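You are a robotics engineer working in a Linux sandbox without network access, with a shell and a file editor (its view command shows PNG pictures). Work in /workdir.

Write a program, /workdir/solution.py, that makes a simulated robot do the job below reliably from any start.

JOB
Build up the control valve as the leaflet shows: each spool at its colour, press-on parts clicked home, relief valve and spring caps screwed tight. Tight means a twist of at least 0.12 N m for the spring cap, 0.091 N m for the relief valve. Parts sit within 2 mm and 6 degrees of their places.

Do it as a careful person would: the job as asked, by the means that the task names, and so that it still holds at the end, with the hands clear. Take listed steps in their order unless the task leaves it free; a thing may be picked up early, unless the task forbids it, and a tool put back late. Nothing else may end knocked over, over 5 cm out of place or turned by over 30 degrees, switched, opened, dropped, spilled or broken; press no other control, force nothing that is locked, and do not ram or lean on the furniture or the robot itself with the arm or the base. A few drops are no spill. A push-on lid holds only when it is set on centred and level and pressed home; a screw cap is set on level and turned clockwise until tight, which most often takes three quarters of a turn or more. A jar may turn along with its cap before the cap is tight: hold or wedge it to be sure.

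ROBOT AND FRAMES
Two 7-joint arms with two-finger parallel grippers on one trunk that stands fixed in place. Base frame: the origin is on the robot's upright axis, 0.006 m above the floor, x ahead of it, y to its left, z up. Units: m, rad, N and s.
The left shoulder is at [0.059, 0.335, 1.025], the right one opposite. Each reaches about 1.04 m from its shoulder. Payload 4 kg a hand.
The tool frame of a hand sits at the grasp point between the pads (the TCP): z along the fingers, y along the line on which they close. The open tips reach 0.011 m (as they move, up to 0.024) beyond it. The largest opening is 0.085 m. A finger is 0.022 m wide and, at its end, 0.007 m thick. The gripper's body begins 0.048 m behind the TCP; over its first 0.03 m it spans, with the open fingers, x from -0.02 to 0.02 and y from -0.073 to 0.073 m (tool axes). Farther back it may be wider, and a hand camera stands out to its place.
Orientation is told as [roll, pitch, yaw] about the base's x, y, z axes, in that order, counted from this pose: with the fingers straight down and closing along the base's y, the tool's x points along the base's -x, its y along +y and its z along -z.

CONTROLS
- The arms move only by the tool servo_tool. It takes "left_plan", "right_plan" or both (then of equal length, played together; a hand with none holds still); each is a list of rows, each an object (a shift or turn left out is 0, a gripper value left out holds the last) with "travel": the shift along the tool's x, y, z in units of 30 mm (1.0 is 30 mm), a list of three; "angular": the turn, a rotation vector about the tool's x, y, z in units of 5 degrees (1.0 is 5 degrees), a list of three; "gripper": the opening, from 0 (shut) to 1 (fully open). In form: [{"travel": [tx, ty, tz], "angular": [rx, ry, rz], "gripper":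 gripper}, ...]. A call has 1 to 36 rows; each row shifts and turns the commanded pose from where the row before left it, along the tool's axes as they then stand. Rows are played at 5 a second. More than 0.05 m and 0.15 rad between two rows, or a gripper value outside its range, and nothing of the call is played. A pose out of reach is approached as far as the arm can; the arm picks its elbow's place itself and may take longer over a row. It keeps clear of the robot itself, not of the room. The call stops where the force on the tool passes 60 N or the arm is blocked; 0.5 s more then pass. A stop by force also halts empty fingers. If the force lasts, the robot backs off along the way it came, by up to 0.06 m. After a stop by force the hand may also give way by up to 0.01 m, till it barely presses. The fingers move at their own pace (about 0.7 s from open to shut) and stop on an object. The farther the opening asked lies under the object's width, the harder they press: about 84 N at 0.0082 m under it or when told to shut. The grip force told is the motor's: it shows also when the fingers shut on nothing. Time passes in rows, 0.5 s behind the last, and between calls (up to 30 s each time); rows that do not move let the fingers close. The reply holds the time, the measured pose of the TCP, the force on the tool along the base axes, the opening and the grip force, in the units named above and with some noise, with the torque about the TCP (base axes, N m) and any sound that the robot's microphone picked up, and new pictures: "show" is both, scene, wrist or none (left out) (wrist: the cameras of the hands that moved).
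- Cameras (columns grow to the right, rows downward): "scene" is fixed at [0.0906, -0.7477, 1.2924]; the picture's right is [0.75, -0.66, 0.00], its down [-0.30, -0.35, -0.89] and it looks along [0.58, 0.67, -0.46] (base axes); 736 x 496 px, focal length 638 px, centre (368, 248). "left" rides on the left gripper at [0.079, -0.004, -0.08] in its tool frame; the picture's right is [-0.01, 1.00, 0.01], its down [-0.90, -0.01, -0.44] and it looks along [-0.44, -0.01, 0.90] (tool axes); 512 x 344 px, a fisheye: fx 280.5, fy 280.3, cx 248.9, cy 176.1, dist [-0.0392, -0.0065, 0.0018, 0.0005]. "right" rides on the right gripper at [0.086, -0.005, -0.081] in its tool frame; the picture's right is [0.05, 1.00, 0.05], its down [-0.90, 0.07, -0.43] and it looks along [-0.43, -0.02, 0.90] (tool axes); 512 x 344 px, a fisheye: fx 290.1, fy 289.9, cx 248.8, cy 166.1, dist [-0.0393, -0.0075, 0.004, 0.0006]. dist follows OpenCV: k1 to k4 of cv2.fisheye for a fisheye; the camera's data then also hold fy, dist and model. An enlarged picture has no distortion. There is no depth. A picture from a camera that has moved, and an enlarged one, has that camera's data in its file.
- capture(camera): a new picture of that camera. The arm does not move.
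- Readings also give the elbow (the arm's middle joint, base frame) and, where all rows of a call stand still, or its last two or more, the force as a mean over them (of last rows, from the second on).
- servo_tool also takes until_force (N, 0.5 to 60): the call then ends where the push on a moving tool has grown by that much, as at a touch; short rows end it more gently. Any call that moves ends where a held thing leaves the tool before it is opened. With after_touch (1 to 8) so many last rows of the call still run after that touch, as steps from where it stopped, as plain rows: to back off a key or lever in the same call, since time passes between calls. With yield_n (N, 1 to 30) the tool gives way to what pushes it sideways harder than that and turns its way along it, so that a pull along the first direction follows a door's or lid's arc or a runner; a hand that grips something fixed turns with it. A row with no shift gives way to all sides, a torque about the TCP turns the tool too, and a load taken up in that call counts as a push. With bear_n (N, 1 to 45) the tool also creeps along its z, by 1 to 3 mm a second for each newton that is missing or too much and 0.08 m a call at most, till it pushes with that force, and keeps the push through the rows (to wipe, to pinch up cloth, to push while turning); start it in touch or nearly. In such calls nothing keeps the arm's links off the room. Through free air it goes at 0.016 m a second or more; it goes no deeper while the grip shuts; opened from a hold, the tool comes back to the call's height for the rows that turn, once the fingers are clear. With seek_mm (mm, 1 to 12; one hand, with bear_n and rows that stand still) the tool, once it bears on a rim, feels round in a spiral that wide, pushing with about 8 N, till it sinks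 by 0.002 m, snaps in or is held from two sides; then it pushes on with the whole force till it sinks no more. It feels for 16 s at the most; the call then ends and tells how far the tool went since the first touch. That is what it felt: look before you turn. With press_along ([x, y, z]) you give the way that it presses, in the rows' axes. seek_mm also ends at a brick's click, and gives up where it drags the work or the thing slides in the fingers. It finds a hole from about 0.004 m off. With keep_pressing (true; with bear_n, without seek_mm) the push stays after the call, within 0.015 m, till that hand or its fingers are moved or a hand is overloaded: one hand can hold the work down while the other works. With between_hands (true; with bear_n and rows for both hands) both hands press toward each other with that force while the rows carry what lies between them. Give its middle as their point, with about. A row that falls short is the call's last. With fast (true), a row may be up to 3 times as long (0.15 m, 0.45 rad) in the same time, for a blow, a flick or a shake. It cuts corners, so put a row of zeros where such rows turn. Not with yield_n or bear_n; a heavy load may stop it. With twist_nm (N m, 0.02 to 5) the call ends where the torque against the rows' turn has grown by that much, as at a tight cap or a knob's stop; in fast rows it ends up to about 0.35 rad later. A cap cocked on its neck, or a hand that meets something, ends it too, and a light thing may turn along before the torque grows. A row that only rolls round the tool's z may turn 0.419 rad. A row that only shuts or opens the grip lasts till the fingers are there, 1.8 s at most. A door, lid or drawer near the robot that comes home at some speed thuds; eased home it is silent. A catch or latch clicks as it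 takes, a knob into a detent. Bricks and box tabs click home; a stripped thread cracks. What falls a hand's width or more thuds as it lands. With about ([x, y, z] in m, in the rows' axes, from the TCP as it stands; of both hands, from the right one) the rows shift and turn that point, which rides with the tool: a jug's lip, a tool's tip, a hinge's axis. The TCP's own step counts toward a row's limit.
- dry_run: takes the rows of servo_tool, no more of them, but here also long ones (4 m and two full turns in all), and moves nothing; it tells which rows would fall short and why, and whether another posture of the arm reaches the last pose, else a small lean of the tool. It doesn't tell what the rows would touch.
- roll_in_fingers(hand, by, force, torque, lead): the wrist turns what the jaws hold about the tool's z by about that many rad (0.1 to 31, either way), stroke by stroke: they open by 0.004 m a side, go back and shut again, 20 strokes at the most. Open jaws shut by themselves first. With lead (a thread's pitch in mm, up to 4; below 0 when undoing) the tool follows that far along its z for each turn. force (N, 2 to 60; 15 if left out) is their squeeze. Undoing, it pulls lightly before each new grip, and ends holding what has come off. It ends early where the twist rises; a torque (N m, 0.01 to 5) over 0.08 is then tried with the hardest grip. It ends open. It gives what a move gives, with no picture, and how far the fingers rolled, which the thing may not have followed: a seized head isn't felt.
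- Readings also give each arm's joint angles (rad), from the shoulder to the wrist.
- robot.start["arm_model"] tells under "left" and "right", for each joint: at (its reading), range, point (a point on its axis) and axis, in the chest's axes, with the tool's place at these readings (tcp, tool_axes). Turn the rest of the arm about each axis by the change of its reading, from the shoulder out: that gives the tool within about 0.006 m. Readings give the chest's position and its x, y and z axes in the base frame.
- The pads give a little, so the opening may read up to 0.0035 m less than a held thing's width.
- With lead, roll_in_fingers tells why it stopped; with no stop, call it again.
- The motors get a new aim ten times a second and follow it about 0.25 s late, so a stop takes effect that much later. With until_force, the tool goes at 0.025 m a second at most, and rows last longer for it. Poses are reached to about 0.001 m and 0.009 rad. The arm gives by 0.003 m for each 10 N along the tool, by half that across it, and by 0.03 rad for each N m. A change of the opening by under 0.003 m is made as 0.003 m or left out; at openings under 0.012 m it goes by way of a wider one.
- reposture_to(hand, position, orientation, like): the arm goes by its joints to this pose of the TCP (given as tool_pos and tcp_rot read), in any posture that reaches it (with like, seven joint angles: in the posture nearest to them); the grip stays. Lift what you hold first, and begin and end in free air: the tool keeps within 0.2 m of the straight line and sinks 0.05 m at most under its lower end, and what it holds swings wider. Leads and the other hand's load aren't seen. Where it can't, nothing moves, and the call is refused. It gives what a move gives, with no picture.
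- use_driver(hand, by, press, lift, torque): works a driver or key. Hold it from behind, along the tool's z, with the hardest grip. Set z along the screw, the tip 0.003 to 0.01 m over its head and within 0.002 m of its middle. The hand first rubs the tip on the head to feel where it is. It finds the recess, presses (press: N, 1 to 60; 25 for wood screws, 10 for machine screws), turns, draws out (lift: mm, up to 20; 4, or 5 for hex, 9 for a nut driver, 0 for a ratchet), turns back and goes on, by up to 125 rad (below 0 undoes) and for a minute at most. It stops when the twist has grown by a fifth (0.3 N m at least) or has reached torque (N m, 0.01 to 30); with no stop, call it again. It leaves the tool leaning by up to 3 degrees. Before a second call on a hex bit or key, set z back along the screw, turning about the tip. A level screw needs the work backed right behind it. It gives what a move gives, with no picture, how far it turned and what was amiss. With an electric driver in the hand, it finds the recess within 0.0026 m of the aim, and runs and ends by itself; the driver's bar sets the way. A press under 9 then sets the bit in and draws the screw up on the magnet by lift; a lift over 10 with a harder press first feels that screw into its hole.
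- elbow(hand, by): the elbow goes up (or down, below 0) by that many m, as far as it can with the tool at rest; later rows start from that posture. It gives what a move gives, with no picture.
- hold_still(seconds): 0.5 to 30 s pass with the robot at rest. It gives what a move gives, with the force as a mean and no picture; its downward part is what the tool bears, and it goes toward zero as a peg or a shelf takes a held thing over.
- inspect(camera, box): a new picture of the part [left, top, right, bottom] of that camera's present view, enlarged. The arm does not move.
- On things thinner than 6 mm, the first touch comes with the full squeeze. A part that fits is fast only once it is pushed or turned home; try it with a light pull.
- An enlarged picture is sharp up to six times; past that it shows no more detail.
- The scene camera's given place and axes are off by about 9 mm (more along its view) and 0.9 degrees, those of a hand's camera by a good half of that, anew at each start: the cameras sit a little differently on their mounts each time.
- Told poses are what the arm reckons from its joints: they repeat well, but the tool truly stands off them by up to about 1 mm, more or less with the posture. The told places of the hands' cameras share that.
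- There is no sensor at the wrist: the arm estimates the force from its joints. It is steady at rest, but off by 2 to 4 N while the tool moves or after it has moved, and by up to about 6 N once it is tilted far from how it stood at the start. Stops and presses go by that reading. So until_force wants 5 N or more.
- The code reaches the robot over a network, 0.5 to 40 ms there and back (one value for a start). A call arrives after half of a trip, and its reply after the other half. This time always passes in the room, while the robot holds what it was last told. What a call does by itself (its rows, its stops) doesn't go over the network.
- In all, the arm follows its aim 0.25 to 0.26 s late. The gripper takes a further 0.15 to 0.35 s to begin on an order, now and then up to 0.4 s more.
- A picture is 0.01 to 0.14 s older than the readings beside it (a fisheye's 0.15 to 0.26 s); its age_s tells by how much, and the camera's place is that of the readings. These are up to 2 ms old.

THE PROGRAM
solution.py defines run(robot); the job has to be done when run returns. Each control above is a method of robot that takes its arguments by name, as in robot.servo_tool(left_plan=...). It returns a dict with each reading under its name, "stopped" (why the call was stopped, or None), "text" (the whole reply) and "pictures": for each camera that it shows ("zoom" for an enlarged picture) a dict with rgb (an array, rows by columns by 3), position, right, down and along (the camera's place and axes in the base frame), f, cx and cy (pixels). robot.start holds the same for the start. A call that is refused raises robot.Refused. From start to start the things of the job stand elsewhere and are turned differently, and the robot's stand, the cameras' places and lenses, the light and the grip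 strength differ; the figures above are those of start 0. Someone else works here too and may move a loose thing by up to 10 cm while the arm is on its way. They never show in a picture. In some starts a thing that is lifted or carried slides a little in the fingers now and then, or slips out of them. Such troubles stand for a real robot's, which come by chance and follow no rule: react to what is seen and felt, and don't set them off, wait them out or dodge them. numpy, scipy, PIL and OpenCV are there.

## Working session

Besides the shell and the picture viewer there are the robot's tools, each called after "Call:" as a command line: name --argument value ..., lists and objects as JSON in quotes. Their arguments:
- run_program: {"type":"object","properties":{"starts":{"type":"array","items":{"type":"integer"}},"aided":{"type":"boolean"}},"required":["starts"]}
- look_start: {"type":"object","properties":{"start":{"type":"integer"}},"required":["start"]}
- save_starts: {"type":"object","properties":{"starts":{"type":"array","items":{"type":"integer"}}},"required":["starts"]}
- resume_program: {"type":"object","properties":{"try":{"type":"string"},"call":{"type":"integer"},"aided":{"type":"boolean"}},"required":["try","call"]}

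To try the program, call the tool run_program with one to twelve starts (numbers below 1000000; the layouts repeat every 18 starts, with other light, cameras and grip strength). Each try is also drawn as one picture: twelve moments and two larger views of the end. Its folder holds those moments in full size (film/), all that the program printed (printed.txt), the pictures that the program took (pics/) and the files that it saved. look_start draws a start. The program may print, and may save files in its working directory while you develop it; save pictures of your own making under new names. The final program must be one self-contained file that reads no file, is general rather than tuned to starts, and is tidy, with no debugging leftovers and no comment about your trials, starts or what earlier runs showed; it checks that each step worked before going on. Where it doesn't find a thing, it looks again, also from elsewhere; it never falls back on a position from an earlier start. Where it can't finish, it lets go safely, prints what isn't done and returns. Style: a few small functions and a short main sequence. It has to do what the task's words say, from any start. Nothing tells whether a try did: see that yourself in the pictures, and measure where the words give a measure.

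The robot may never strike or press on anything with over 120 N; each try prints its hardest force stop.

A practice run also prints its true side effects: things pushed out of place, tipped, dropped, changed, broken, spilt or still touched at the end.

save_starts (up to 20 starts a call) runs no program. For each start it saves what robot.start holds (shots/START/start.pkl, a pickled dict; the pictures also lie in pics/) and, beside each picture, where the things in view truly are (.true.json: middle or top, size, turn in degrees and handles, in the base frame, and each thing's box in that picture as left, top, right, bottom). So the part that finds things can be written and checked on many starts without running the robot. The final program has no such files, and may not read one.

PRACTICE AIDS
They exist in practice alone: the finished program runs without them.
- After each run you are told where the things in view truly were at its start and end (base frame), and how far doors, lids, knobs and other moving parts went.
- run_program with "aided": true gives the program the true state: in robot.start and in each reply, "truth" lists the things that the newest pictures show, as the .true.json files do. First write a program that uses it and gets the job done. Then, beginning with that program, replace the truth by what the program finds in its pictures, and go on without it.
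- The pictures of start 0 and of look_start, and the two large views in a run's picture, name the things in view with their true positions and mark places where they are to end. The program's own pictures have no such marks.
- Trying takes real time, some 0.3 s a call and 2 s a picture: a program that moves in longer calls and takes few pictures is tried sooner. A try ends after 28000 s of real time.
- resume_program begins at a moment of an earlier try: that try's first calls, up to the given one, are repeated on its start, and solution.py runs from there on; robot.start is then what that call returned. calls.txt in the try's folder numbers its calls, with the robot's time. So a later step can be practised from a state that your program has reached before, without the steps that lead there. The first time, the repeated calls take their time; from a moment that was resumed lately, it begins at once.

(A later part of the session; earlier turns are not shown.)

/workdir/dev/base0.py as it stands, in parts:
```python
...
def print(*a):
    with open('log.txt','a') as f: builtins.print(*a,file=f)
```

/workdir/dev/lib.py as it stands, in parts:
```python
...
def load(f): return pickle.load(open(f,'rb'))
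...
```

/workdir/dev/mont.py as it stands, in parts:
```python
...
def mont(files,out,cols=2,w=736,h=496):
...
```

View /workdir/tmp/m.png

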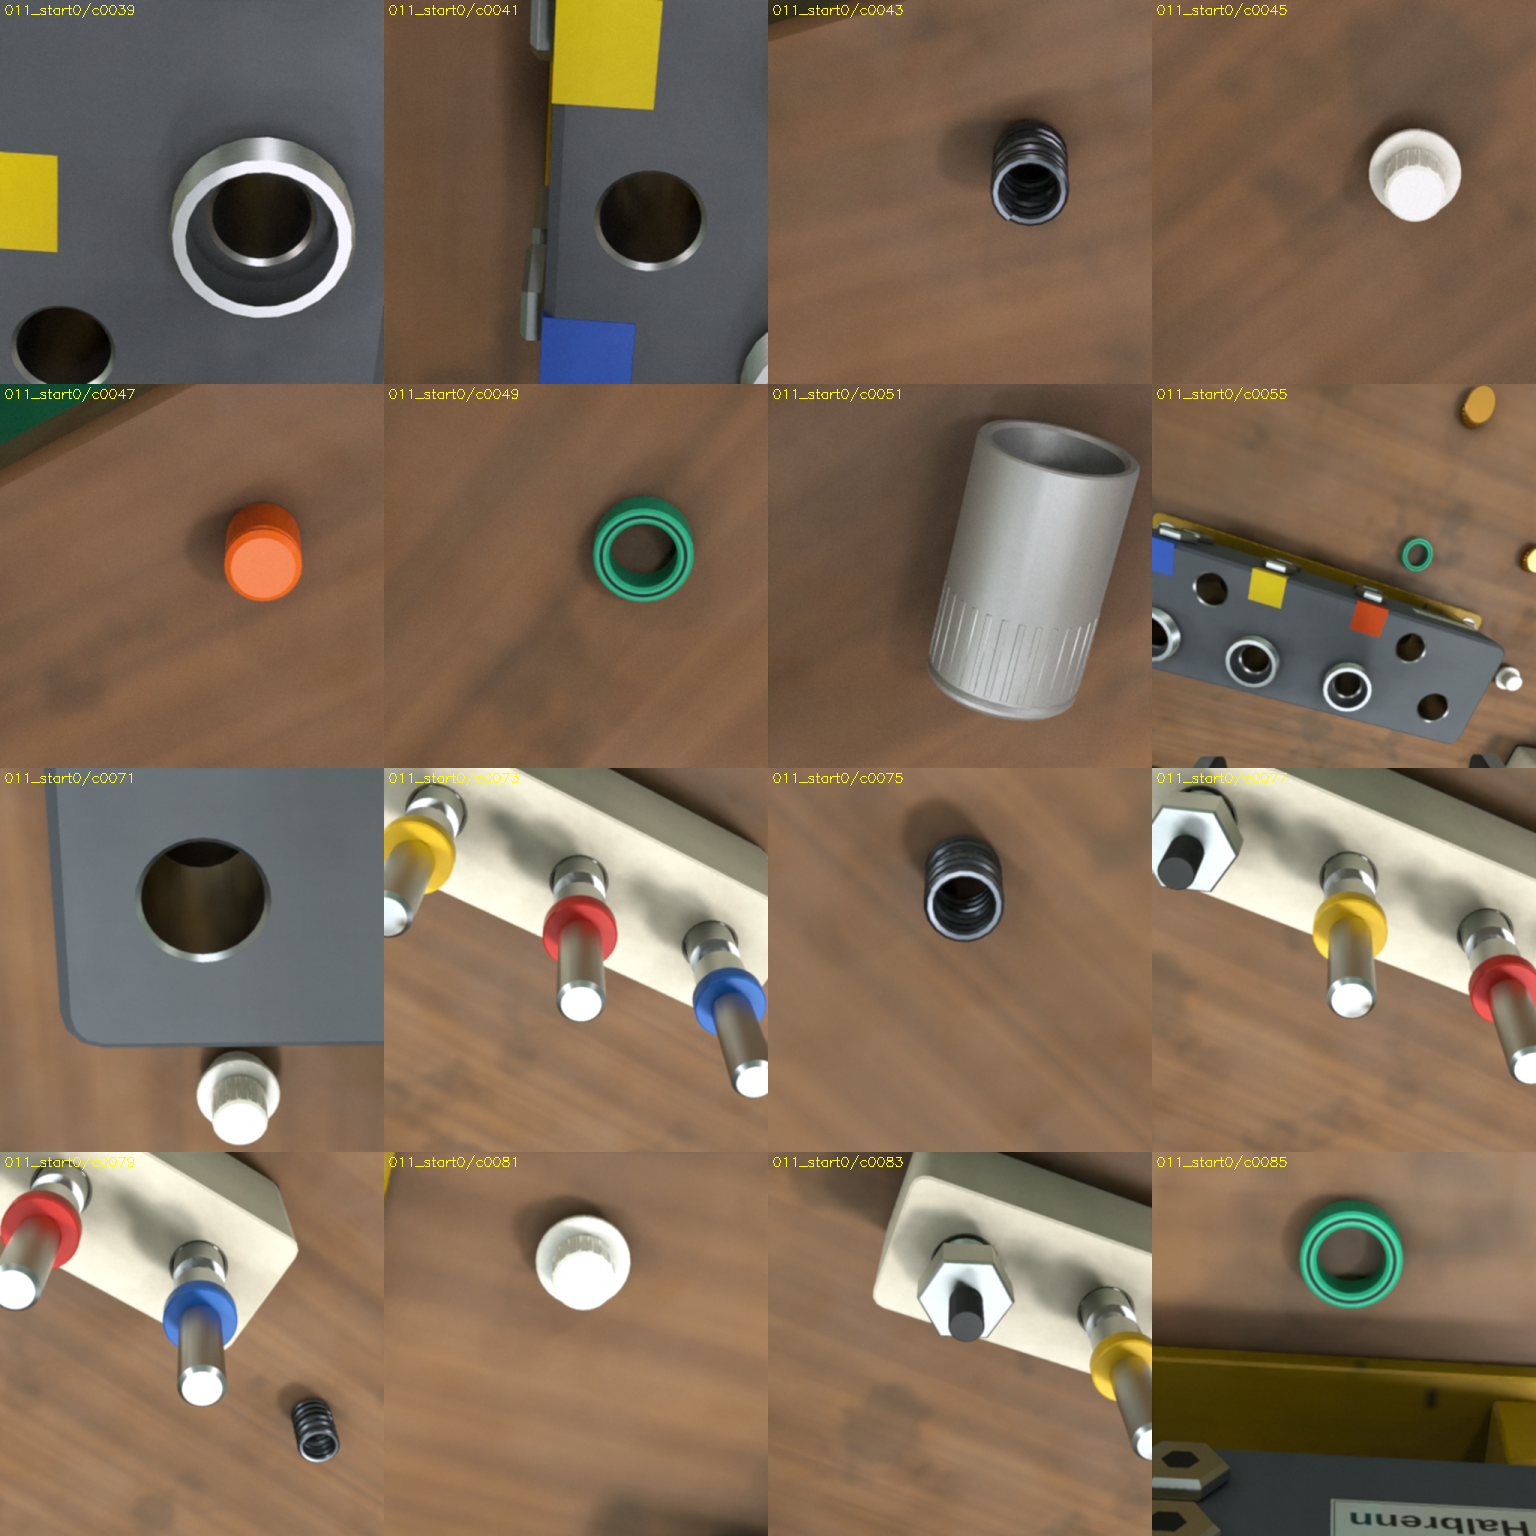

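```bash
cd /workdir && ls && ls src dev tmp runs && cat dev/build.sh && cat src/a_head.py src/a_zdbg.py src/b_view.py src/c_hand.py
```

```text
__pycache__
dev
pics
runs
shots
solution.py
src
start0
tmp
dev:
base0.py
build.sh
lib.py
mont.py

runs:
002_start0
004_start0
005_start0
005_start13
006_start0
006_start13
007_start1
007_start3
007_start4
007_start5
007_start7
007_start9
008_start0
008_start4
009_start4
010_start4
011_start0
011_start4

src:
a_head.py
a_zdbg.py
b_view.py
c_hand.py
d_valve.py

tmp:
e1.py
e2.py
e3.py
m.png
m0.png
m1.png
m2.png
t1.py
t2.py
t3.py
t4.py
#!/bin/bash
# build.sh [extra file] : debug build
cd /workdir; cat src/*.py $1 > solution.py; python3 -m py_compile solution.py
"""Builds up the control valve in the leaflet's order.

The hand cameras map the bench and are calibrated on the valve body. Each part is then
looked at, picked up, measured in the fingers, fitted by feel and checked.
Lengths of parts are told in mm for a kit of size 1; the kit's true size is measured.
"""
import itertools
from dataclasses import dataclass, field

import cv2
import numpy as np
from scipy import ndimage
from scipy.optimize import least_squares
from scipy.spatial.transform import Rotation

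UP = np.array([0.0, 0.0, 1.0])
DOWN = np.diag([-1.0, 1.0, -1.0])
TURN = 2 * np.pi


class Trouble(Exception):
    """A step did not go as it should."""


def heading(angle):
    return np.array([np.cos(angle), np.sin(angle), 0.0])


def unit(v):
    return v / np.linalg.norm(v)


def wrap(angle):
    return (angle + np.pi) % TURN - np.pi


def attitude(yaw, tilt=0.0, roll=0.0):
    """Tool axes: fingers down, tilted about the closing line, rolled sideways, then turned."""
    return Rotation.from_euler("yxz", [tilt, roll, yaw]).as_matrix() @ DOWN


#DBG<
import pickle, time, os
np.set_printoptions(precision=4, suppress=True, linewidth=220)
DBG = {'n': 0, 't': 0, 'calls': 0, 'live': False}
def log(*a):
    if not DBG['live']: return print(*a)
    with open('log.txt', 'a') as f: print(f"#{DBG['calls']} {DBG['t']:.0f}s", *a, file=f)
def say(h, tag):
    r = h.reply
    extra = [l for l in r['text'].split('\n') if not l.startswith(('t:', 'left_', 'right_', 'chest', 'left joints', 'right joints'))]
    log(f"[{tag}] {h.side[0]} p={h.place} a={h.angles.round(3)} F={h.force} Tz={r[h.side+'_wrist_torque'][2]} w={h.width} gf={r[h.side+'_gripper_force']}", *[e[:330] for e in extra])
class Spy:
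    def __init__(s, robot):
        s._r = robot; s.start = robot.start; s.Refused = robot.Refused; DBG['live'] = True; DBG['robot'] = s
    def __getattr__(s, name):
        def call(**kw):
            DBG['calls'] += 1
            r = getattr(s._r, name)(**kw)
            DBG['t'] = r.get('t', DBG['t'])
            if name == 'inspect' and kw['camera'] != 'scene':
                p = dict(r['pictures']['zoom']); p['side'] = kw['camera']; p['truth'] = r.get('truth'); p['rgb'] = None
                pickle.dump(p, open(f"c{DBG['calls']:04d}.pkl", 'wb'))
                cv2.imwrite(f"c{DBG['calls']:04d}.png", r['pictures']['zoom']['rgb'][..., ::-1])
            if r.get('truth'): DBG['truth'] = r['truth']
            return r
        return call
def scene_zoom(name, P, half=0.06):
    robot = DBG['robot']
    if 'scene' not in DBG:
        DBG['scene'] = (robot.start.get('pictures') or {}).get('scene') or robot.capture(camera='scene')['pictures']['scene']
    c = DBG['scene']; d = np.array(P) - c['position']; z = d @ c['along']
    u = c['cx'] + c['f'] * (d @ c['right']) / z; v = c['cy'] + c['f'] * (d @ c['down']) / z; h = c['f'] * half / z
    u = np.clip(u, h * 1.48, 736 - h * 1.48); v = np.clip(v, h, 496 - h)
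    r = robot.inspect(camera='scene', box=[max(0, int(u - h * 1.48)), max(0, int(v - h)), min(736, int(u + h * 1.48)), min(496, int(v + h))])
    cv2.imwrite(f"s{DBG['calls']:04d}_{name}.png", r['pictures']['zoom']['rgb'][..., ::-1])
def truth_near(P, name=''):
    T = [t for t in DBG.get('truth', []) if name in t['name']]
    if not T: return None
    t = min(T, key=lambda t: np.linalg.norm(np.array(t['centre']) - P))
    return (t['name'], t['centre'], t['foot_top_z'], t['tilt'], t['yaw'])
#DBG>
# ---------------------------------------------------------------- pictures

class View:
    """An enlarged picture of a hand camera; `mount` corrects the camera's told place."""

    def __init__(self, picture, mount):
        self.rgb = picture["rgb"]
        self.told_place = np.array(picture["position"])
        self.told_axes = np.array([picture["right"], picture["down"], picture["along"]])
        self.lens = np.array([[picture["f"], 0, picture["cx"] - 0.5],
                              [0, picture["f"], picture["cy"] - 0.5], [0, 0, 1]])
        self.correct(mount)

    def correct(self, mount):
        self.place = self.told_place + mount[:3] @ self.told_axes
        self.matrix = self.lens @ Rotation.from_rotvec(mount[3:]).as_matrix() @ self.told_axes
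        return self

    def pixels(self, points):
        seen = (points - self.place) @ self.matrix.T
        return seen[..., :2] / np.maximum(seen[..., 2:], 1e-3)

    def on_level(self, pixel, z):
        ray = np.linalg.solve(self.matrix, [pixel[0], pixel[1], 1.0])
        return self.place + ray * (z - self.place[2]) / ray[2]

    def shows(self, points, margin=0):
        """Whether the points lie in the picture, above the fingers."""
        u, v = np.moveaxis(self.pixels(points), -1, 0)
        bottom = min(self.rgb.shape[0], self.lens[1, 2] + 0.16 * self.lens[0, 0])
        return (u > margin) & (v > margin) & (u < self.rgb.shape[1] - 1 - margin) & (v < bottom - 1 - margin)

    def colours(self, points):
        at = self.pixels(points).astype(np.float32)
        flat = at.reshape(-1, at.shape[-2], 2)
        found = cv2.remap(self.rgb.astype(np.float32), flat, None, cv2.INTER_LINEAR, borderMode=cv2.BORDER_REPLICATE)
        return found.reshape(at.shape[:-1] + (3,))


def hsv(rgb):
    """Hue in degrees, saturation 0 to 1 and value 0 to 255."""
    flat = cv2.cvtColor(np.float32(rgb).reshape(-1, 1, 3), cv2.COLOR_RGB2HSV)
    return np.moveaxis(flat.reshape(np.shape(rgb)), -1, 0)


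def paints(rgb):
    """Masks of the three colours that tell the spools apart."""
    hue, saturation, value = hsv(rgb)
    vivid = (saturation > 0.4) & (value > 60)
    return {"red": vivid & ((hue > 315) | (hue < 22)), "yellow": vivid & (hue > 27) & (hue < 75),
            "blue": vivid & (hue > 183) & (hue < 255)}


def blobs(mask, least, most):
    """Middle and mask of each patch whose area lies between the bounds."""
    count, labels, stats, middles = cv2.connectedComponentsWithStats(np.uint8(mask))
    return [(middles[i], labels == i) for i in range(1, count) if least < stats[i, 4] < most]


def level_grid(xs, ys, z):
    return np.stack(np.broadcast_arrays(xs[:, None], ys[None, :], z), -1)


# ---------------------------------------------------------------- arms

UPPER_ARM, FOREARM, WRIST_TO_TCP = 0.4208, 0.3143, 0.3096
REACH = 0.728
OPEN = 0.085
GIVE = 0.0006


def tip_length(width):
    """How far the fingertips stand beyond the TCP at this opening."""
    return np.sqrt(0.0572 ** 2 - (width / 2 - 0.0052) ** 2) - 0.0329


class Hand:
    """One arm. A pose is a place of the TCP and the angles (yaw, tilt, roll) of `attitude`."""

    def __init__(self, robot, side):
        self.robot, self.side = robot, side
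        self.sign = 1 if side == "left" else -1
        self.shoulder = np.array([0.06, 0.33 * self.sign, robot.start["chest position"][2]])
        self.mount = np.zeros(6)
        self.read(robot.start)
        self.aim = self.place, self.angles
        self.fisheye = robot.capture(camera=side)["pictures"][side]

    def read(self, reply):
        self.reply = reply
        self.place = np.array(reply[self.side + "_tool_pos"])
        turned = Rotation.from_euler("xyz", reply[self.side + "_tcp_rot"])
        self.axes = turned.as_matrix() @ DOWN
        self.force = np.array(reply[self.side + "_force"])
        self.width = reply[self.side + "_gripper_width"]
        tilt, roll, yaw = turned.as_euler("yxz")
        spin = -self.sign * reply[self.side + "_joint angles"][6]
        self.angles = np.array([self.unwound(self.place, yaw, spin), tilt, roll])
        return reply

    def unwound(self, place, yaw, spin):
        """The yaw, counted so that moving between two yaws never crosses the last joint's stop."""
        out = place - self.shoulder
        near = np.arctan2(out[1], out[0]) + np.pi + spin
        return near + wrap(yaw - near)

    def posture(self, place, axes):
        """Stretch of the arm, bend of the wrist and angle of the last joint, with the elbow up."""
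        out = place - WRIST_TO_TCP * axes[:, 2] - self.shoulder
        stretch = np.linalg.norm(out)
        droop = np.arccos(np.clip((stretch ** 2 + FOREARM ** 2 - UPPER_ARM ** 2) / (2 * stretch * FOREARM), -1, 1))
        rise = np.arcsin(out[2] / stretch) - droop
        forearm = (np.cos(rise) * unit(out * [1, 1, 0]) + np.sin(rise) * UP) @ axes
        return stretch, np.arccos(forearm[2]), np.arctan2(forearm[1], forearm[0])

    def reaches(self, place, axes):
        stretch, bend, spin = self.posture(place, axes)
        return 0.3 < stretch < REACH and 0.4 < bend < 1.95 and abs(spin) < 2.75

    def within_reach(self, place, axes):
        """The place, drawn level toward the shoulder as far as the arm's length asks."""
        out = place - WRIST_TO_TCP * axes[:, 2] - self.shoulder
        level = out * [1, 1, 0]
        excess = np.linalg.norm(level) - np.sqrt(REACH ** 2 - out[2] ** 2) + 1e-4
        return place - unit(level) * max(excess, 0)

    def goal_angles(self, place, angles):
        spin = self.posture(place, attitude(*angles))[2]
        return np.array([self.unwound(place, angles[0], spin), *angles[1:]])

    def rows(self, way, step=0.04):
        """Rows that lead through the poses of `way`."""
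        place, angles = self.aim
        axes, rows = attitude(*angles), []
        for goal, goal_angles in way:
            shift, swing = goal - place, goal_angles - angles
            count = int(max(np.linalg.norm(shift) / step, np.abs(swing).sum() / 0.14)) + 1
            for i in range(1, count + 1):
                after = attitude(*(angles + swing * i / count))
                turn = Rotation.from_matrix(axes.T @ after).as_rotvec(degrees=True)
                rows.append({"travel": list(shift @ axes / count / 0.03), "angular": list(turn / 5)})
                axes = after
            place, angles = goal, goal_angles
        return rows

    def play(self, rows, **options):
        for first in range(0, len(rows), 36):
            self.read(self.robot.servo_tool(**{self.side + "_plan": rows[first:first + 36]}, **options))
            if self.reply["stopped"]:
                break

    def follow(self, way, step=0.04, width=None, settle=False):
        """Moves through free air. Rows count from the arm's aim, which is kept track of here."""
        for _ in range(3):
            rows = self.rows(way, step) + [{}] * (3 * settle)
            if width is not None:
                rows[0]["gripper"] = min(width / OPEN, 1.0)
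            self.play(rows)
            place, angles = way[-1]
            miss = np.linalg.norm(self.place - place) + 0.1 * np.linalg.norm(self.angles - angles)
            trust = 0.2 if miss < 0.0028 else 1.0
            self.aim = place + trust * (self.place - place), angles + trust * (self.angles - angles)
            if self.reply["stopped"] or miss > 0.0028 or 'sound' in self.reply['text']: say(self, f'follow miss {miss*1000:.1f}')  #DBG
            if self.reply["stopped"] or miss > 0.04:
                break
            if miss < (0.0028 if settle else 0.01):
                return
            way = way[-1:]
        raise Trouble(f"the {self.side} arm was stopped on its way")

    def touch(self, shift, force=6.0):
        """Moves by `shift` or until it touches; tells whether it touched."""
        place, angles = self.aim
        self.play(self.rows([(place + shift, angles)], max(0.002, np.linalg.norm(shift) / 35)), until_force=force)
        self.aim = place + unit(shift) * ((self.place - place) @ unit(shift)), angles
        say(self, 'touch')  #DBG
        return bool(self.reply["stopped"])

    def press(self, force, seek=None, rows=8):
        """Pushes straight down, feeling round for a way in if `seek` (mm) is given."""
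        options = {"seek_mm": seek} if seek else {}
        self.play([{}] * rows, bear_n=force, press_along=list(-UP @ attitude(*self.aim[1])), **options)
        self.aim = self.place - UP * GIVE * max(self.force[2], 0), self.aim[1]
        say(self, f'press {force} {seek}')  #DBG

    def go(self, place, angles=None, **options):
        self.follow([(place, self.goal_angles(place, self.aim[1] if angles is None else angles))], **options)

    def grip(self, width):
        self.play([{"gripper": float(np.clip(width / OPEN, 0, 1))}])

    def picture(self, middle, half):
        """An enlarged picture round `middle`; both are told as tangents of the camera's view."""
        lens = self.fisheye
        matrix = np.array([[lens["f"], 0, lens["cx"]], [0, lens["fy"], lens["cy"]], [0, 0, 1]])
        ends = np.array([[[middle[0] - half, middle[1]], [middle[0] + half, middle[1]]]], float)
        (left, v0), (right, v1) = cv2.fisheye.distortPoints(ends, matrix, np.array(lens["dist"], float))[0]
        height, width = lens["rgb"].shape[:2]
        row = np.clip((v0 + v1) / 2, 8, height - 8)
        box = [max(left, 0), row - 8, min(right, width), row + 8]
        reply = self.robot.inspect(camera=self.side, box=[int(round(edge)) for edge in box])
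        return View(reply["pictures"]["zoom"], self.mount)
```

```bash
cd /workdir && cat src/d_valve.py tmp/e1.py dev/lib.py dev/mont.py
```

```text
# ---------------------------------------------------------------- the valve body

BORES = np.array([[0, 58.0, 0], [0, 0, 0], [0, -58.0, 0]])
MARKS = BORES + [-34.5, 0, 0]
PORTS = np.array([[-33.5, 87.0, 0], [-33.5, -29.0, 0]])
RELIEF_PORT = np.array([0, 116.0, 0])
LANDMARKS = np.vstack([MARKS, PORTS, RELIEF_PORT])
HOLE_RADII = (9.1, 9.1, 10.2)
MARK_HALF = 9.0


@dataclass
class Body:
    """The top face: origin at the middle bore, x away from the marks, y toward the relief port."""
    origin: np.ndarray
    yaw: float
    mm: float
    colours: tuple = ()

    def at(self, local):
        return self.origin + self.mm * Rotation.from_euler("z", self.yaw).apply(
            np.reshape(local, (-1, 3))).reshape(np.shape(local))


def body_likeness(view, body):
    """How much darker the holes are than the grey paint round them."""
    ring = np.array([heading(a) for a in np.arange(8) * TURN / 8])
    holes = LANDMARKS[3:, None]
    if not view.shows(body.at(LANDMARKS)).all():
        return 0.0
    inside = np.median(view.colours(body.at(holes + 4 * ring))[..., 2], 1)
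    around = np.median(view.colours(body.at(holes + 15 * ring)), 1)
    if hsv(around)[1].max() > 0.33:
        return 0.0
    return np.min(1 - inside / (around[:, 2] + 1))


def spot_body(views, z=0.84):
    """A first guess of the body, from its three colour marks in a row."""
    grid = level_grid(np.arange(0.3, 0.9, 0.001), np.arange(-0.45, 0.45, 0.001), z)
    guesses = []
    for view in views:
        shown = view.shows(grid)
        patches = [[(name, grid[int(round(v)), int(round(u))]) for (u, v), _ in
                    blobs(ndimage.binary_opening(mask & shown, iterations=2), 80, 700)]
                   for name, mask in paints(view.colours(grid)).items()]
        for (first, a), (second, b) in itertools.permutations(sum(patches, []), 2):
            for i, j in ((0, 1), (1, 2), (0, 2)):
                mm = np.linalg.norm(a - b) / (BORES[i, 1] - BORES[j, 1])
                if first != second and 0.00085 < mm < 0.0012:
                    body = Body(np.zeros(3), np.arctan2(b[0] - a[0], a[1] - b[1]), mm)
                    body.origin = a - body.at(MARKS[i] - [8, 0, 0])
                    guesses.append((body_likeness(view, body), body))
    likeness, body = max(guesses, key=lambda guess: guess[0], default=(0, None))
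    return body if likeness > 0.4 else None


def landmark_outline(index):
    """Points on a landmark's edge, from the landmark, and their outward normals."""
    if index >= len(MARKS):
        normals = np.array([heading(a) for a in np.arange(48) * TURN / 48])
        return normals * HOLE_RADII[index - len(MARKS)], normals
    run = np.linspace(-1, 1, 12)[:, None]
    points = [run * [0, 6, 0], run * [4, 0, 0] + [-7, MARK_HALF, 0], run * [4, 0, 0] + [-7, -MARK_HALF, 0]]
    return np.vstack(points), np.repeat([[1.0, 0, 0], [0, 1, 0], [0, -1, 0]], 12, 0)


def find_landmark(view, body, index, doubt):
    """The pixel of a mark's back edge or a hole's middle, if it lies within `doubt` mm."""
    edge, normals = landmark_outline(index)
    middle = LANDMARKS[index]
    paint = np.median(view.colours(body.at(level_grid(np.arange(-6, 19, 2), np.arange(-20, 21, 2), 0) + middle)), (0, 1))
    steps = np.arange(-doubt, doubt + 0.1, 0.75)
    shifts = level_grid(steps, steps, 0).reshape(-1, 1, 3)

    def unlike(offset):
        seen = view.colours(body.at(middle + shifts + edge + offset * normals))
        return np.minimum(np.linalg.norm(seen - paint, axis=-1) / np.linalg.norm(paint), 0.4).mean(1)

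    contrast = unlike(-1.5) + unlike(-3) - unlike(0.7) - unlike(2.2)
    middle = middle + shifts[np.argmax(contrast), 0]
    if contrast.max() < 0.3 or not view.shows(body.at(middle + edge + 2 * normals)).all():
        return None
    depth = np.arange(2.5, -2.5, -0.05)
    seen = view.colours(body.at(middle + edge[:, None] + normals[:, None] * depth[:, None]))
    slope = np.linalg.norm(ndimage.gaussian_filter1d(seen, 3, axis=1, order=1), axis=-1)
    peaks = (slope >= ndimage.maximum_filter1d(slope, 9, axis=1)) & (slope > 0.25 * slope.max(1, keepdims=True))
    offsets = depth[np.argmax(peaks, 1)]
    design = np.c_[normals[:, :2], np.ones(len(edge))]
    fit = least_squares(lambda x: design @ x - offsets, np.zeros(3), loss="cauchy", f_scale=0.15)
    if np.median(np.abs(fit.fun)) > 0.3:
        return None
    return view.pixels(body.at(middle + [*fit.x[:2], 0]))


def adjust(views, body, doubt, top=None):
    """Fits the body and the camera's mount to the landmarks seen, and to the height felt."""
    sightings = [(view, index, find_landmark(view, body, index, doubt))
                 for view in views for index in range(len(LANDMARKS))]
    sightings = [sighting for sighting in sightings if sighting[2] is not None]
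    if len(sightings) < 12:
        raise Trouble("the valve body's marks and holes do not show")

    def misfit(x):
        places = Body(x[:3], x[3], x[4] / 1000).at(LANDMARKS)
        for view in views:
            view.correct(x[5:])
        errors = [view.pixels(places[index]) - pixel for view, index, pixel in sightings]
        return np.r_[np.ravel(errors), x[5:8] / 0.01, x[8:] / 0.02, 0 if top is None else (x[2] - top) / 0.0003]

    first = np.r_[body.origin, body.yaw, body.mm * 1000, np.zeros(6)]
    fit = least_squares(misfit, first, loss="soft_l1", x_scale=0.001)
    x = fit.x
    log('adjust', len(sightings), 'rms', np.sqrt(np.mean(fit.fun[:-7] ** 2)).round(2), 'max', np.abs(fit.fun).max().round(2), x[:5], x[5:] * 1000)  #DBG
    return Body(x[:3], x[3], x[4] / 1000), x[5:]


def run(robot):
    robot=Spy(robot)
    hands=[Hand(robot,s) for s in ('right','left')]
    def park(h): h.go(h.shoulder+[0.3,0.27*h.sign,0.03],(h.sign*1.6,0,0))
    for h in hands:
        h.read(robot.reposture_to(hand=h.side,position=list(h.shoulder+[0.3,0.27*h.sign,0.03]),orientation=[0,0,1.6*h.sign],like=[-0.73,0.15,0,1.6,0,1.4,2.27])); h.aim=h.place,h.angles
    views=[]
    for h in hands:
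        for x,y,yaw in ((0.56,0.42,0.7),(0.56,0.06,0.05),(0.62,0.08,3.1),(0.65,0.42,3.1)):
            h.go(h.within_reach(np.array([x,h.sign*y,1.05]),DOWN),(h.sign*yaw,0,0),settle=True)
            views.append(h.picture((0,-0.62),0.8))
        park(h)
    guess=spot_body(views); log(guess)
    out={}
    for h in hands:
        vs=[]; target=guess.at([-20,29,0]); d=target-h.shoulder; az=np.arctan2(d[1],d[0])
        for spin,height in ((2.2,0.08),(1.1,0.2),(0,0.08),(-1.1,0.2),(-2.2,0.12)):
            yaw=az+np.pi-h.sign*spin
            h.go(h.within_reach(target+0.04*heading(yaw)+height*UP,DOWN),(yaw,0,0),settle=True)
            vs.append(h.picture((0,-0.42),0.62))
        body=guess
        for doubt in (15,6,3): body,h.mount=adjust(vs,body,doubt)
        spot=min((body.at([-30,29,0]),body.at([-28,126,0])),key=lambda p:np.linalg.norm(p-h.shoulder))
        h.go(h.within_reach(spot+0.09*UP,DOWN),(body.yaw+h.sign*np.pi/2,0,0),width=0)
        h.go(spot+0.045*UP,settle=True)
        h.touch(-0.035*UP)
        top=h.place[2]-tip_length(0)
        h.go(h.within_reach(spot+0.12*UP,DOWN),width=0.085)
        body,h.mount=adjust(vs,body,3,top)
        out[h.side]=(body.origin,body.yaw,body.mm,h.mount)
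        for P in (body.at(BORES[1 if h.sign<0 else 0]),body.at(RELIEF_PORT if h.sign>0 else PORTS[1])):
            h.go(h.within_reach(P+0.085*UP,DOWN),settle=True); h.picture((0,0.02),0.16)
        T=[t for t in robot.start['truth'] if np.linalg.norm((t['centre']-h.shoulder)[:2])<0.72 and t['centre'][1]*h.sign>0]
        seen=set()
        for t in T:
            if t['name'] in seen: continue
            seen.add(t['name'])
            P=np.array(t['centre']); d=P-h.shoulder; yaw=np.arctan2(d[1],d[0])+h.sign*0.7
            p=P-0.02*heading(yaw); p[2]=0.93
            h.go(h.within_reach(p,DOWN),(yaw,0,0),settle=True); h.picture((0,-0.05 if P[2]<0.78 else 0.06),0.25 if P[2]>0.78 else 0.15); log(t['name'])
        park(h)
    pickle.dump(out,open('cal.pkl','wb'))
import glob,pickle,sys,os,json,time
sys.path.insert(0,'/workdir/dev')
from mont import mont
exec(compile(''.join(open(f).read() for f in sorted(glob.glob('/workdir/src/*.py'))),'sol','exec'))
np.set_printoptions(precision=4, suppress=True, linewidth=200)
def load(f): return pickle.load(open(f,'rb'))
def lv(f,m=None): return View(load(f),np.zeros(6) if m is None else m)
def lv(f,m=None):
    p=load(f)
    if p['rgb'] is None: p['rgb']=cv2.imread(f[:-3]+'png')[...,::-1].copy()
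    v=View(p,np.zeros(6) if m is None else m); v.side=p.get('side'); v.truth=p.get('truth'); v.file=f
    return v
import sys,cv2,numpy as np
def mont(files,out,cols=2,w=736,h=496):
    ims=[]
    for f in files:
        im=cv2.imread(f) if isinstance(f,str) else f
        k=min(w/im.shape[1],h/im.shape[0]); im=cv2.resize(im,None,fx=k,fy=k,interpolation=cv2.INTER_AREA if k<1 else cv2.INTER_CUBIC)[:h,:w]
        c=np.zeros((h,w,3),np.uint8); c[:im.shape[0],:im.shape[1]]=im
        if isinstance(f,str): cv2.putText(c,'/'.join(f.split('/')[-2:])[:-4],(4,14),0,0.45,(0,255,255),1)
        ims.append(c)
    while len(ims)%cols: ims.append(np.zeros((h,w,3),np.uint8))
    cv2.imwrite(out,np.vstack([np.hstack(ims[i:i+cols]) for i in range(0,len(ims),cols)]))
if __name__=='__main__':
    cols=int(sys.argv[1]); w=1472//cols if cols>1 else 736
    mont(sys.argv[2:],'/workdir/tmp/m.png',cols,w,int(w*496/736))
```

```bash
cd /workdir && ls runs/011_start0 runs/002_start0 && cat runs/011_start0/log.txt | cut -c1-260 && python3 -c "
import pickle
print(pickle.load(open('runs/011_start0/cal.pkl','rb')))
print(pickle.load(open('runs/011_start4/cal.pkl','rb')))
"; cat shots/0/pics/*scene.true.json | head -80; nproc; free -g
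```

```text
runs/002_start0:
calls.txt
film
film.png
pics
printed.txt
solution.py
z0.png
z1.png
z10.png
z2.png
z3.png
z4.png
z5.png
z6.png
z7.png
z8.png
z9.png

runs/011_start0:
c0006.pkl
c0006.png
c0008.pkl
c0008.png
c0010.pkl
c0010.png
c0012.pkl
c0012.png
c0015.pkl
c0015.png
c0017.pkl
c0017.png
c0019.pkl
c0019.png
c0021.pkl
c0021.png
c0024.pkl
c0024.png
c0026.pkl
c0026.png
c0028.pkl
c0028.png
c0031.pkl
c0031.png
c0033.pkl
c0033.png
c0039.pkl
c0039.png
c0041.pkl
c0041.png
c0043.pkl
c0043.png
c0045.pkl
c0045.png
c0047.pkl
c0047.png
c0049.pkl
c0049.png
c0051.pkl
c0051.png
c0055.pkl
c0055.png
c0057.pkl
c0057.png
c0059.pkl
c0059.png
c0061.pkl
c0061.png
c0063.pkl
c0063.png
c0069.pkl
c0069.png
c0071.pkl
c0071.png
c0073.pkl
c0073.png
c0075.pkl
c0075.png
c0077.pkl
c0077.png
c0079.pkl
c0079.png
c0081.pkl
c0081.png
c0083.pkl
c0083.png
c0085.pkl
c0085.png
c0087.pkl
c0087.png
cal.pkl
calls.txt
film
film.png
log.txt
pics
printed.txt
solution.py
#22 41s Body(origin=array([ 0.6578, -0.0711,  0.84  ]), yaw=np.float64(0.07532889082834011), mm=np.float64(0.0009163918804081602), colours=())
#29 54s [follow miss 2.9] r p=[ 0.6039 -0.0213  1.0385] a=[ 2.503  0.003 -0.002] F=[ 0.6 -0.5  0. ] Tz=-0.14 w=0.0853 gf=0.0
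#33 58s adjust 29 rms 0.64 max 2.6 [ 0.6637 -0.0776  0.8356  0.0743  0.9184] [-3.6215  0.8335  0.7644 -0.6068  5.7461  0.054 ]
#33 58s adjust 28 rms 0.65 max 1.91 [ 0.6636 -0.0776  0.836   0.074   0.9174] [-3.5038  1.1556  0.6672 -1.308   6.1143  0.2057]
#33 58s adjust 28 rms 0.58 max 1.68 [ 0.6636 -0.0775  0.8356  0.0731  0.9169] [-3.3636  1.1579  1.2317 -2.0799  6.6535  0.8915]
#36 70s [touch] r p=[ 0.635  -0.0532  0.8545] a=[ 4.782 -0.002 -0.004] F=[-0.2 -1.8  2. ] Tz=0.01 w=0.0 gf=62.1 stopped in row 16 (right hand): the force on the tool changed by as much as was asked; the commanded pose now lies on the row's line, as far along a
#37 72s adjust 29 rms 0.7 max 2.66 [ 0.6636 -0.0777  0.8304  0.0743  0.9204] [-3.4729 -1.3789  4.877  -0.0202  5.4577  0.7648]
#43 79s centring spring
#45 81s port plug
#47 83s tamper cap
#49 85s spool seal
#51 88s spring cap
#53 98s [follow miss 3.0] l p=[ 0.6624 -0.0235  0.9177] a=[0.363 0.002 0.005] F=[-1.4  2.1 -0.3] Tz=0.0 w=0.0853 gf=0.0
#63 110s adjust 26 rms 0.6 max 1.26 [ 0.6635 -0.0784  0.8343  0.0667  0.9286] [  2.1169   3.5265   2.8486   4.7283 -12.5076  -0.9972]
#63 110s adjust 27 rms 0.57 max 1.41 [ 0.6632 -0.0786  0.8344  0.0625  0.9277] [ 2.6495  3.5203  2.8893  4.9765 -9.1186 -5.363 ]
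#63 110s adjust 26 rms 0.58 max 1.32 [ 0.6631 -0.0785  0.835   0.0617  0.9261] [ 2.6728  3.7732  2.7036  4.4017 -8.7136 -5.8248]
#66 121s [touch] l p=[0.6295 0.036  0.8562] a=[ 1.637 -0.002 -0.002] F=[-1.   1.1  2.8] Tz=0.03 w=0.0 gf=66.0 stopped in row 16 (left hand): the force on the tool changed by as much as was asked; the commanded pose now lies on the row's line, as far along as t
#67 122s adjust 26 rms 0.59 max 1.31 [ 0.6631 -0.0786  0.8321  0.061   0.9268] [ 2.7104  2.5535  5.1396  4.3978 -8.4698 -6.4081]
#73 128s red-collared spool
#75 130s centring spring
#77 133s yellow-collared spool
#79 134s blue-collared spool
#81 137s port plug
#83 138s relief valve
#85 141s spool seal
#87 143s spring retainer
{'right': (array([ 0.66364507, -0.07774893,  0.83044057]), np.float64(0.07425985012537296), np.float64(0.000920398882958782), array([-3.47291215e-03, -1.37886292e-03,  4.87700681e-03, -2.01589998e-05,
        5.45773514e-03,  7.64805874e-04])), 'left': (array([ 0.66314349, -0.07860487,  0.83213887]), np.float64(0.06100299254067474), np.float64(0.0009268397813265458), array([ 0.00271044,  0.00255353,  0.00513964,  0.00439783, -0.00846984,
       -0.00640813]))}
{'right': (array([ 0.58041075, -0.0308272 ,  0.8459448 ]), np.float64(-0.11478135494482293), np.float64(0.001081346386119536), array([-0.00710315, -0.00440136,  0.00636703, -0.00377459, -0.00331271,
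       -0.00078533])), 'left': (array([ 0.57935529, -0.03012707,  0.84553434]), np.float64(-0.11712399058791649), np.float64(0.0010837045964144705), array([ 0.00101348,  0.00368744, -0.00185171,  0.00315572,  0.00092596,
        0.00054993]))}
{"time_s": 0.0, "things": [{"name": "red-collared spool", "centre": [0.706, 0.294, 0.799], "size": [0.019, 0.019, 0.122], "yaw": -15.0, "tilt": 0, "foot_top_z": [0.738, 0.86], "box": [249, 177, 259, 211]}, {"name": "centring spring", "centre": [0.739, 0.437, 0.746], "size": [0.017, 0.017, 0.024], "yaw": -70.0, "tilt": 0, "foot_top_z": [0.734, 0.758]}, {"name": "yellow-collared spool", "centre": [0.713, 0.248, 0.799], "size": [0.019, 0.019, 0.122], "yaw": 125.0, "tilt": 0, "foot_top_z": [0.738, 0.86], "box": [265, 182, 275, 217]}, {"name": "centring spring", "centre": [0.493, -0.138, 0.746], "size": [0.017, 0.017, 0.024], "yaw": -48.0, "tilt": 0, "foot_top_z": [0.734, 0.758], "box": [287, 364, 300, 383]}, {"name": "blue-collared spool", "centre": [0.699, 0.339, 0.799], "size": [0.019, 0.019, 0.122], "yaw": -85.0, "tilt": 0, "foot_top_z": [0.738, 0.86], "box": [234, 171, 244, 205]}, {"name": "centring spring", "centre": [0.465, 0.14, 0.746], "size": [0.017, 0.017, 0.024], "yaw": -126.0, "tilt": 0, "foot_top_z": [0.734, 0.758], "box": [175, 292, 188, 309]}, {"name": "port plug", "centre": [0.641, 0.121, 0.745], "size": [0.02, 0.02, 0.021], "yaw": 74.0, "tilt": 0, "foot_top_z": [0.734, 0.756], "box": [272, 265, 284, 279]}, {"name": "port plug", "centre": [0.592, -0.326, 0.745], "size": [0.02, 0.02, 0.021], "yaw": -153.0, "tilt": 0, "foot_top_z": [0.734, 0.756], "box": [436, 403, 452, 423]}, {"name": "relief valve", "centre": [0.72, 0.202, 0.803], "size": [0.027, 0.023, 0.059], "yaw": 56.0, "tilt": 0, "foot_top_z": [0.773, 0.833], "box":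 [281, 202, 293, 224]}, {"name": "tamper cap", "centre": [0.496, -0.232, 0.744], "size": [0.017, 0.017, 0.019], "yaw": 143.0, "tilt": 0, "foot_top_z": [0.734, 0.753], "box": [331, 400, 345, 419]}, {"name": "spool seal", "centre": [0.579, -0.419, 0.739], "size": [0.022, 0.022, 0.009], "yaw": 175.0, "tilt": 0, "foot_top_z": [0.734, 0.744], "box": [485, 453, 505, 473]}, {"name": "spool seal", "centre": [0.58, 0.002, 0.739], "size": [0.022, 0.022, 0.009], "yaw": 6.0, "tilt": 0, "foot_top_z": [0.734, 0.744], "box": [281, 308, 295, 320]}, {"name": "spool seal", "centre": [0.537, 0.305, 0.739], "size": [0.022, 0.022, 0.009], "yaw": -39.0, "tilt": 0, "foot_top_z": [0.734, 0.744], "box": [171, 252, 183, 261]}, {"name": "spring retainer", "centre": [0.551, 0.088, 0.74], "size": [0.019, 0.019, 0.011], "yaw": -62.0, "tilt": 0, "foot_top_z": [0.734, 0.745], "box": [238, 293, 250, 304]}, {"name": "spring retainer", "centre": [0.491, 0.001, 0.74], "size": [0.019, 0.019, 0.011], "yaw": 93.0, "tilt": 0, "foot_top_z": [0.734, 0.745], "box": [234, 328, 246, 341]}, {"name": "spring cap", "centre": [0.749, -0.23, 0.751], "size": [0.034, 0.034, 0.057], "yaw": -41.0, "tilt": 90, "foot_top_z": [0.734, 0.769], "box": [448, 320, 489, 343]}]}2
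               total        used        free      shared  buff/cache   available
Mem:               3           0           3           0           0           3
Swap:              0           0           0
```

View /workdir/start0/pics/000_scene.png

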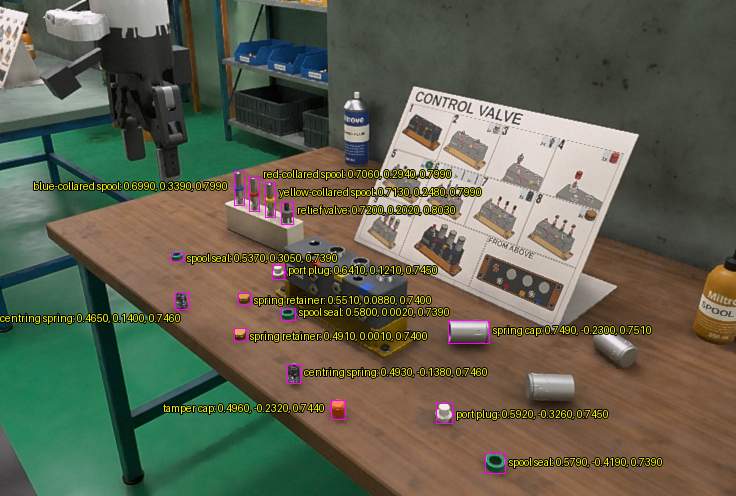

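```bash
cd /workdir && python3 -c "
import sys; sys.path.insert(0,'dev')
from mont import mont
d='runs/011_start0/'
mont([d+'c%04d.png'%i for i in (39,41,43,45,47,49,51,69,71,73,83,87)],'tmp/m.png',4,400,400)
"
```

```text
(no output)
```

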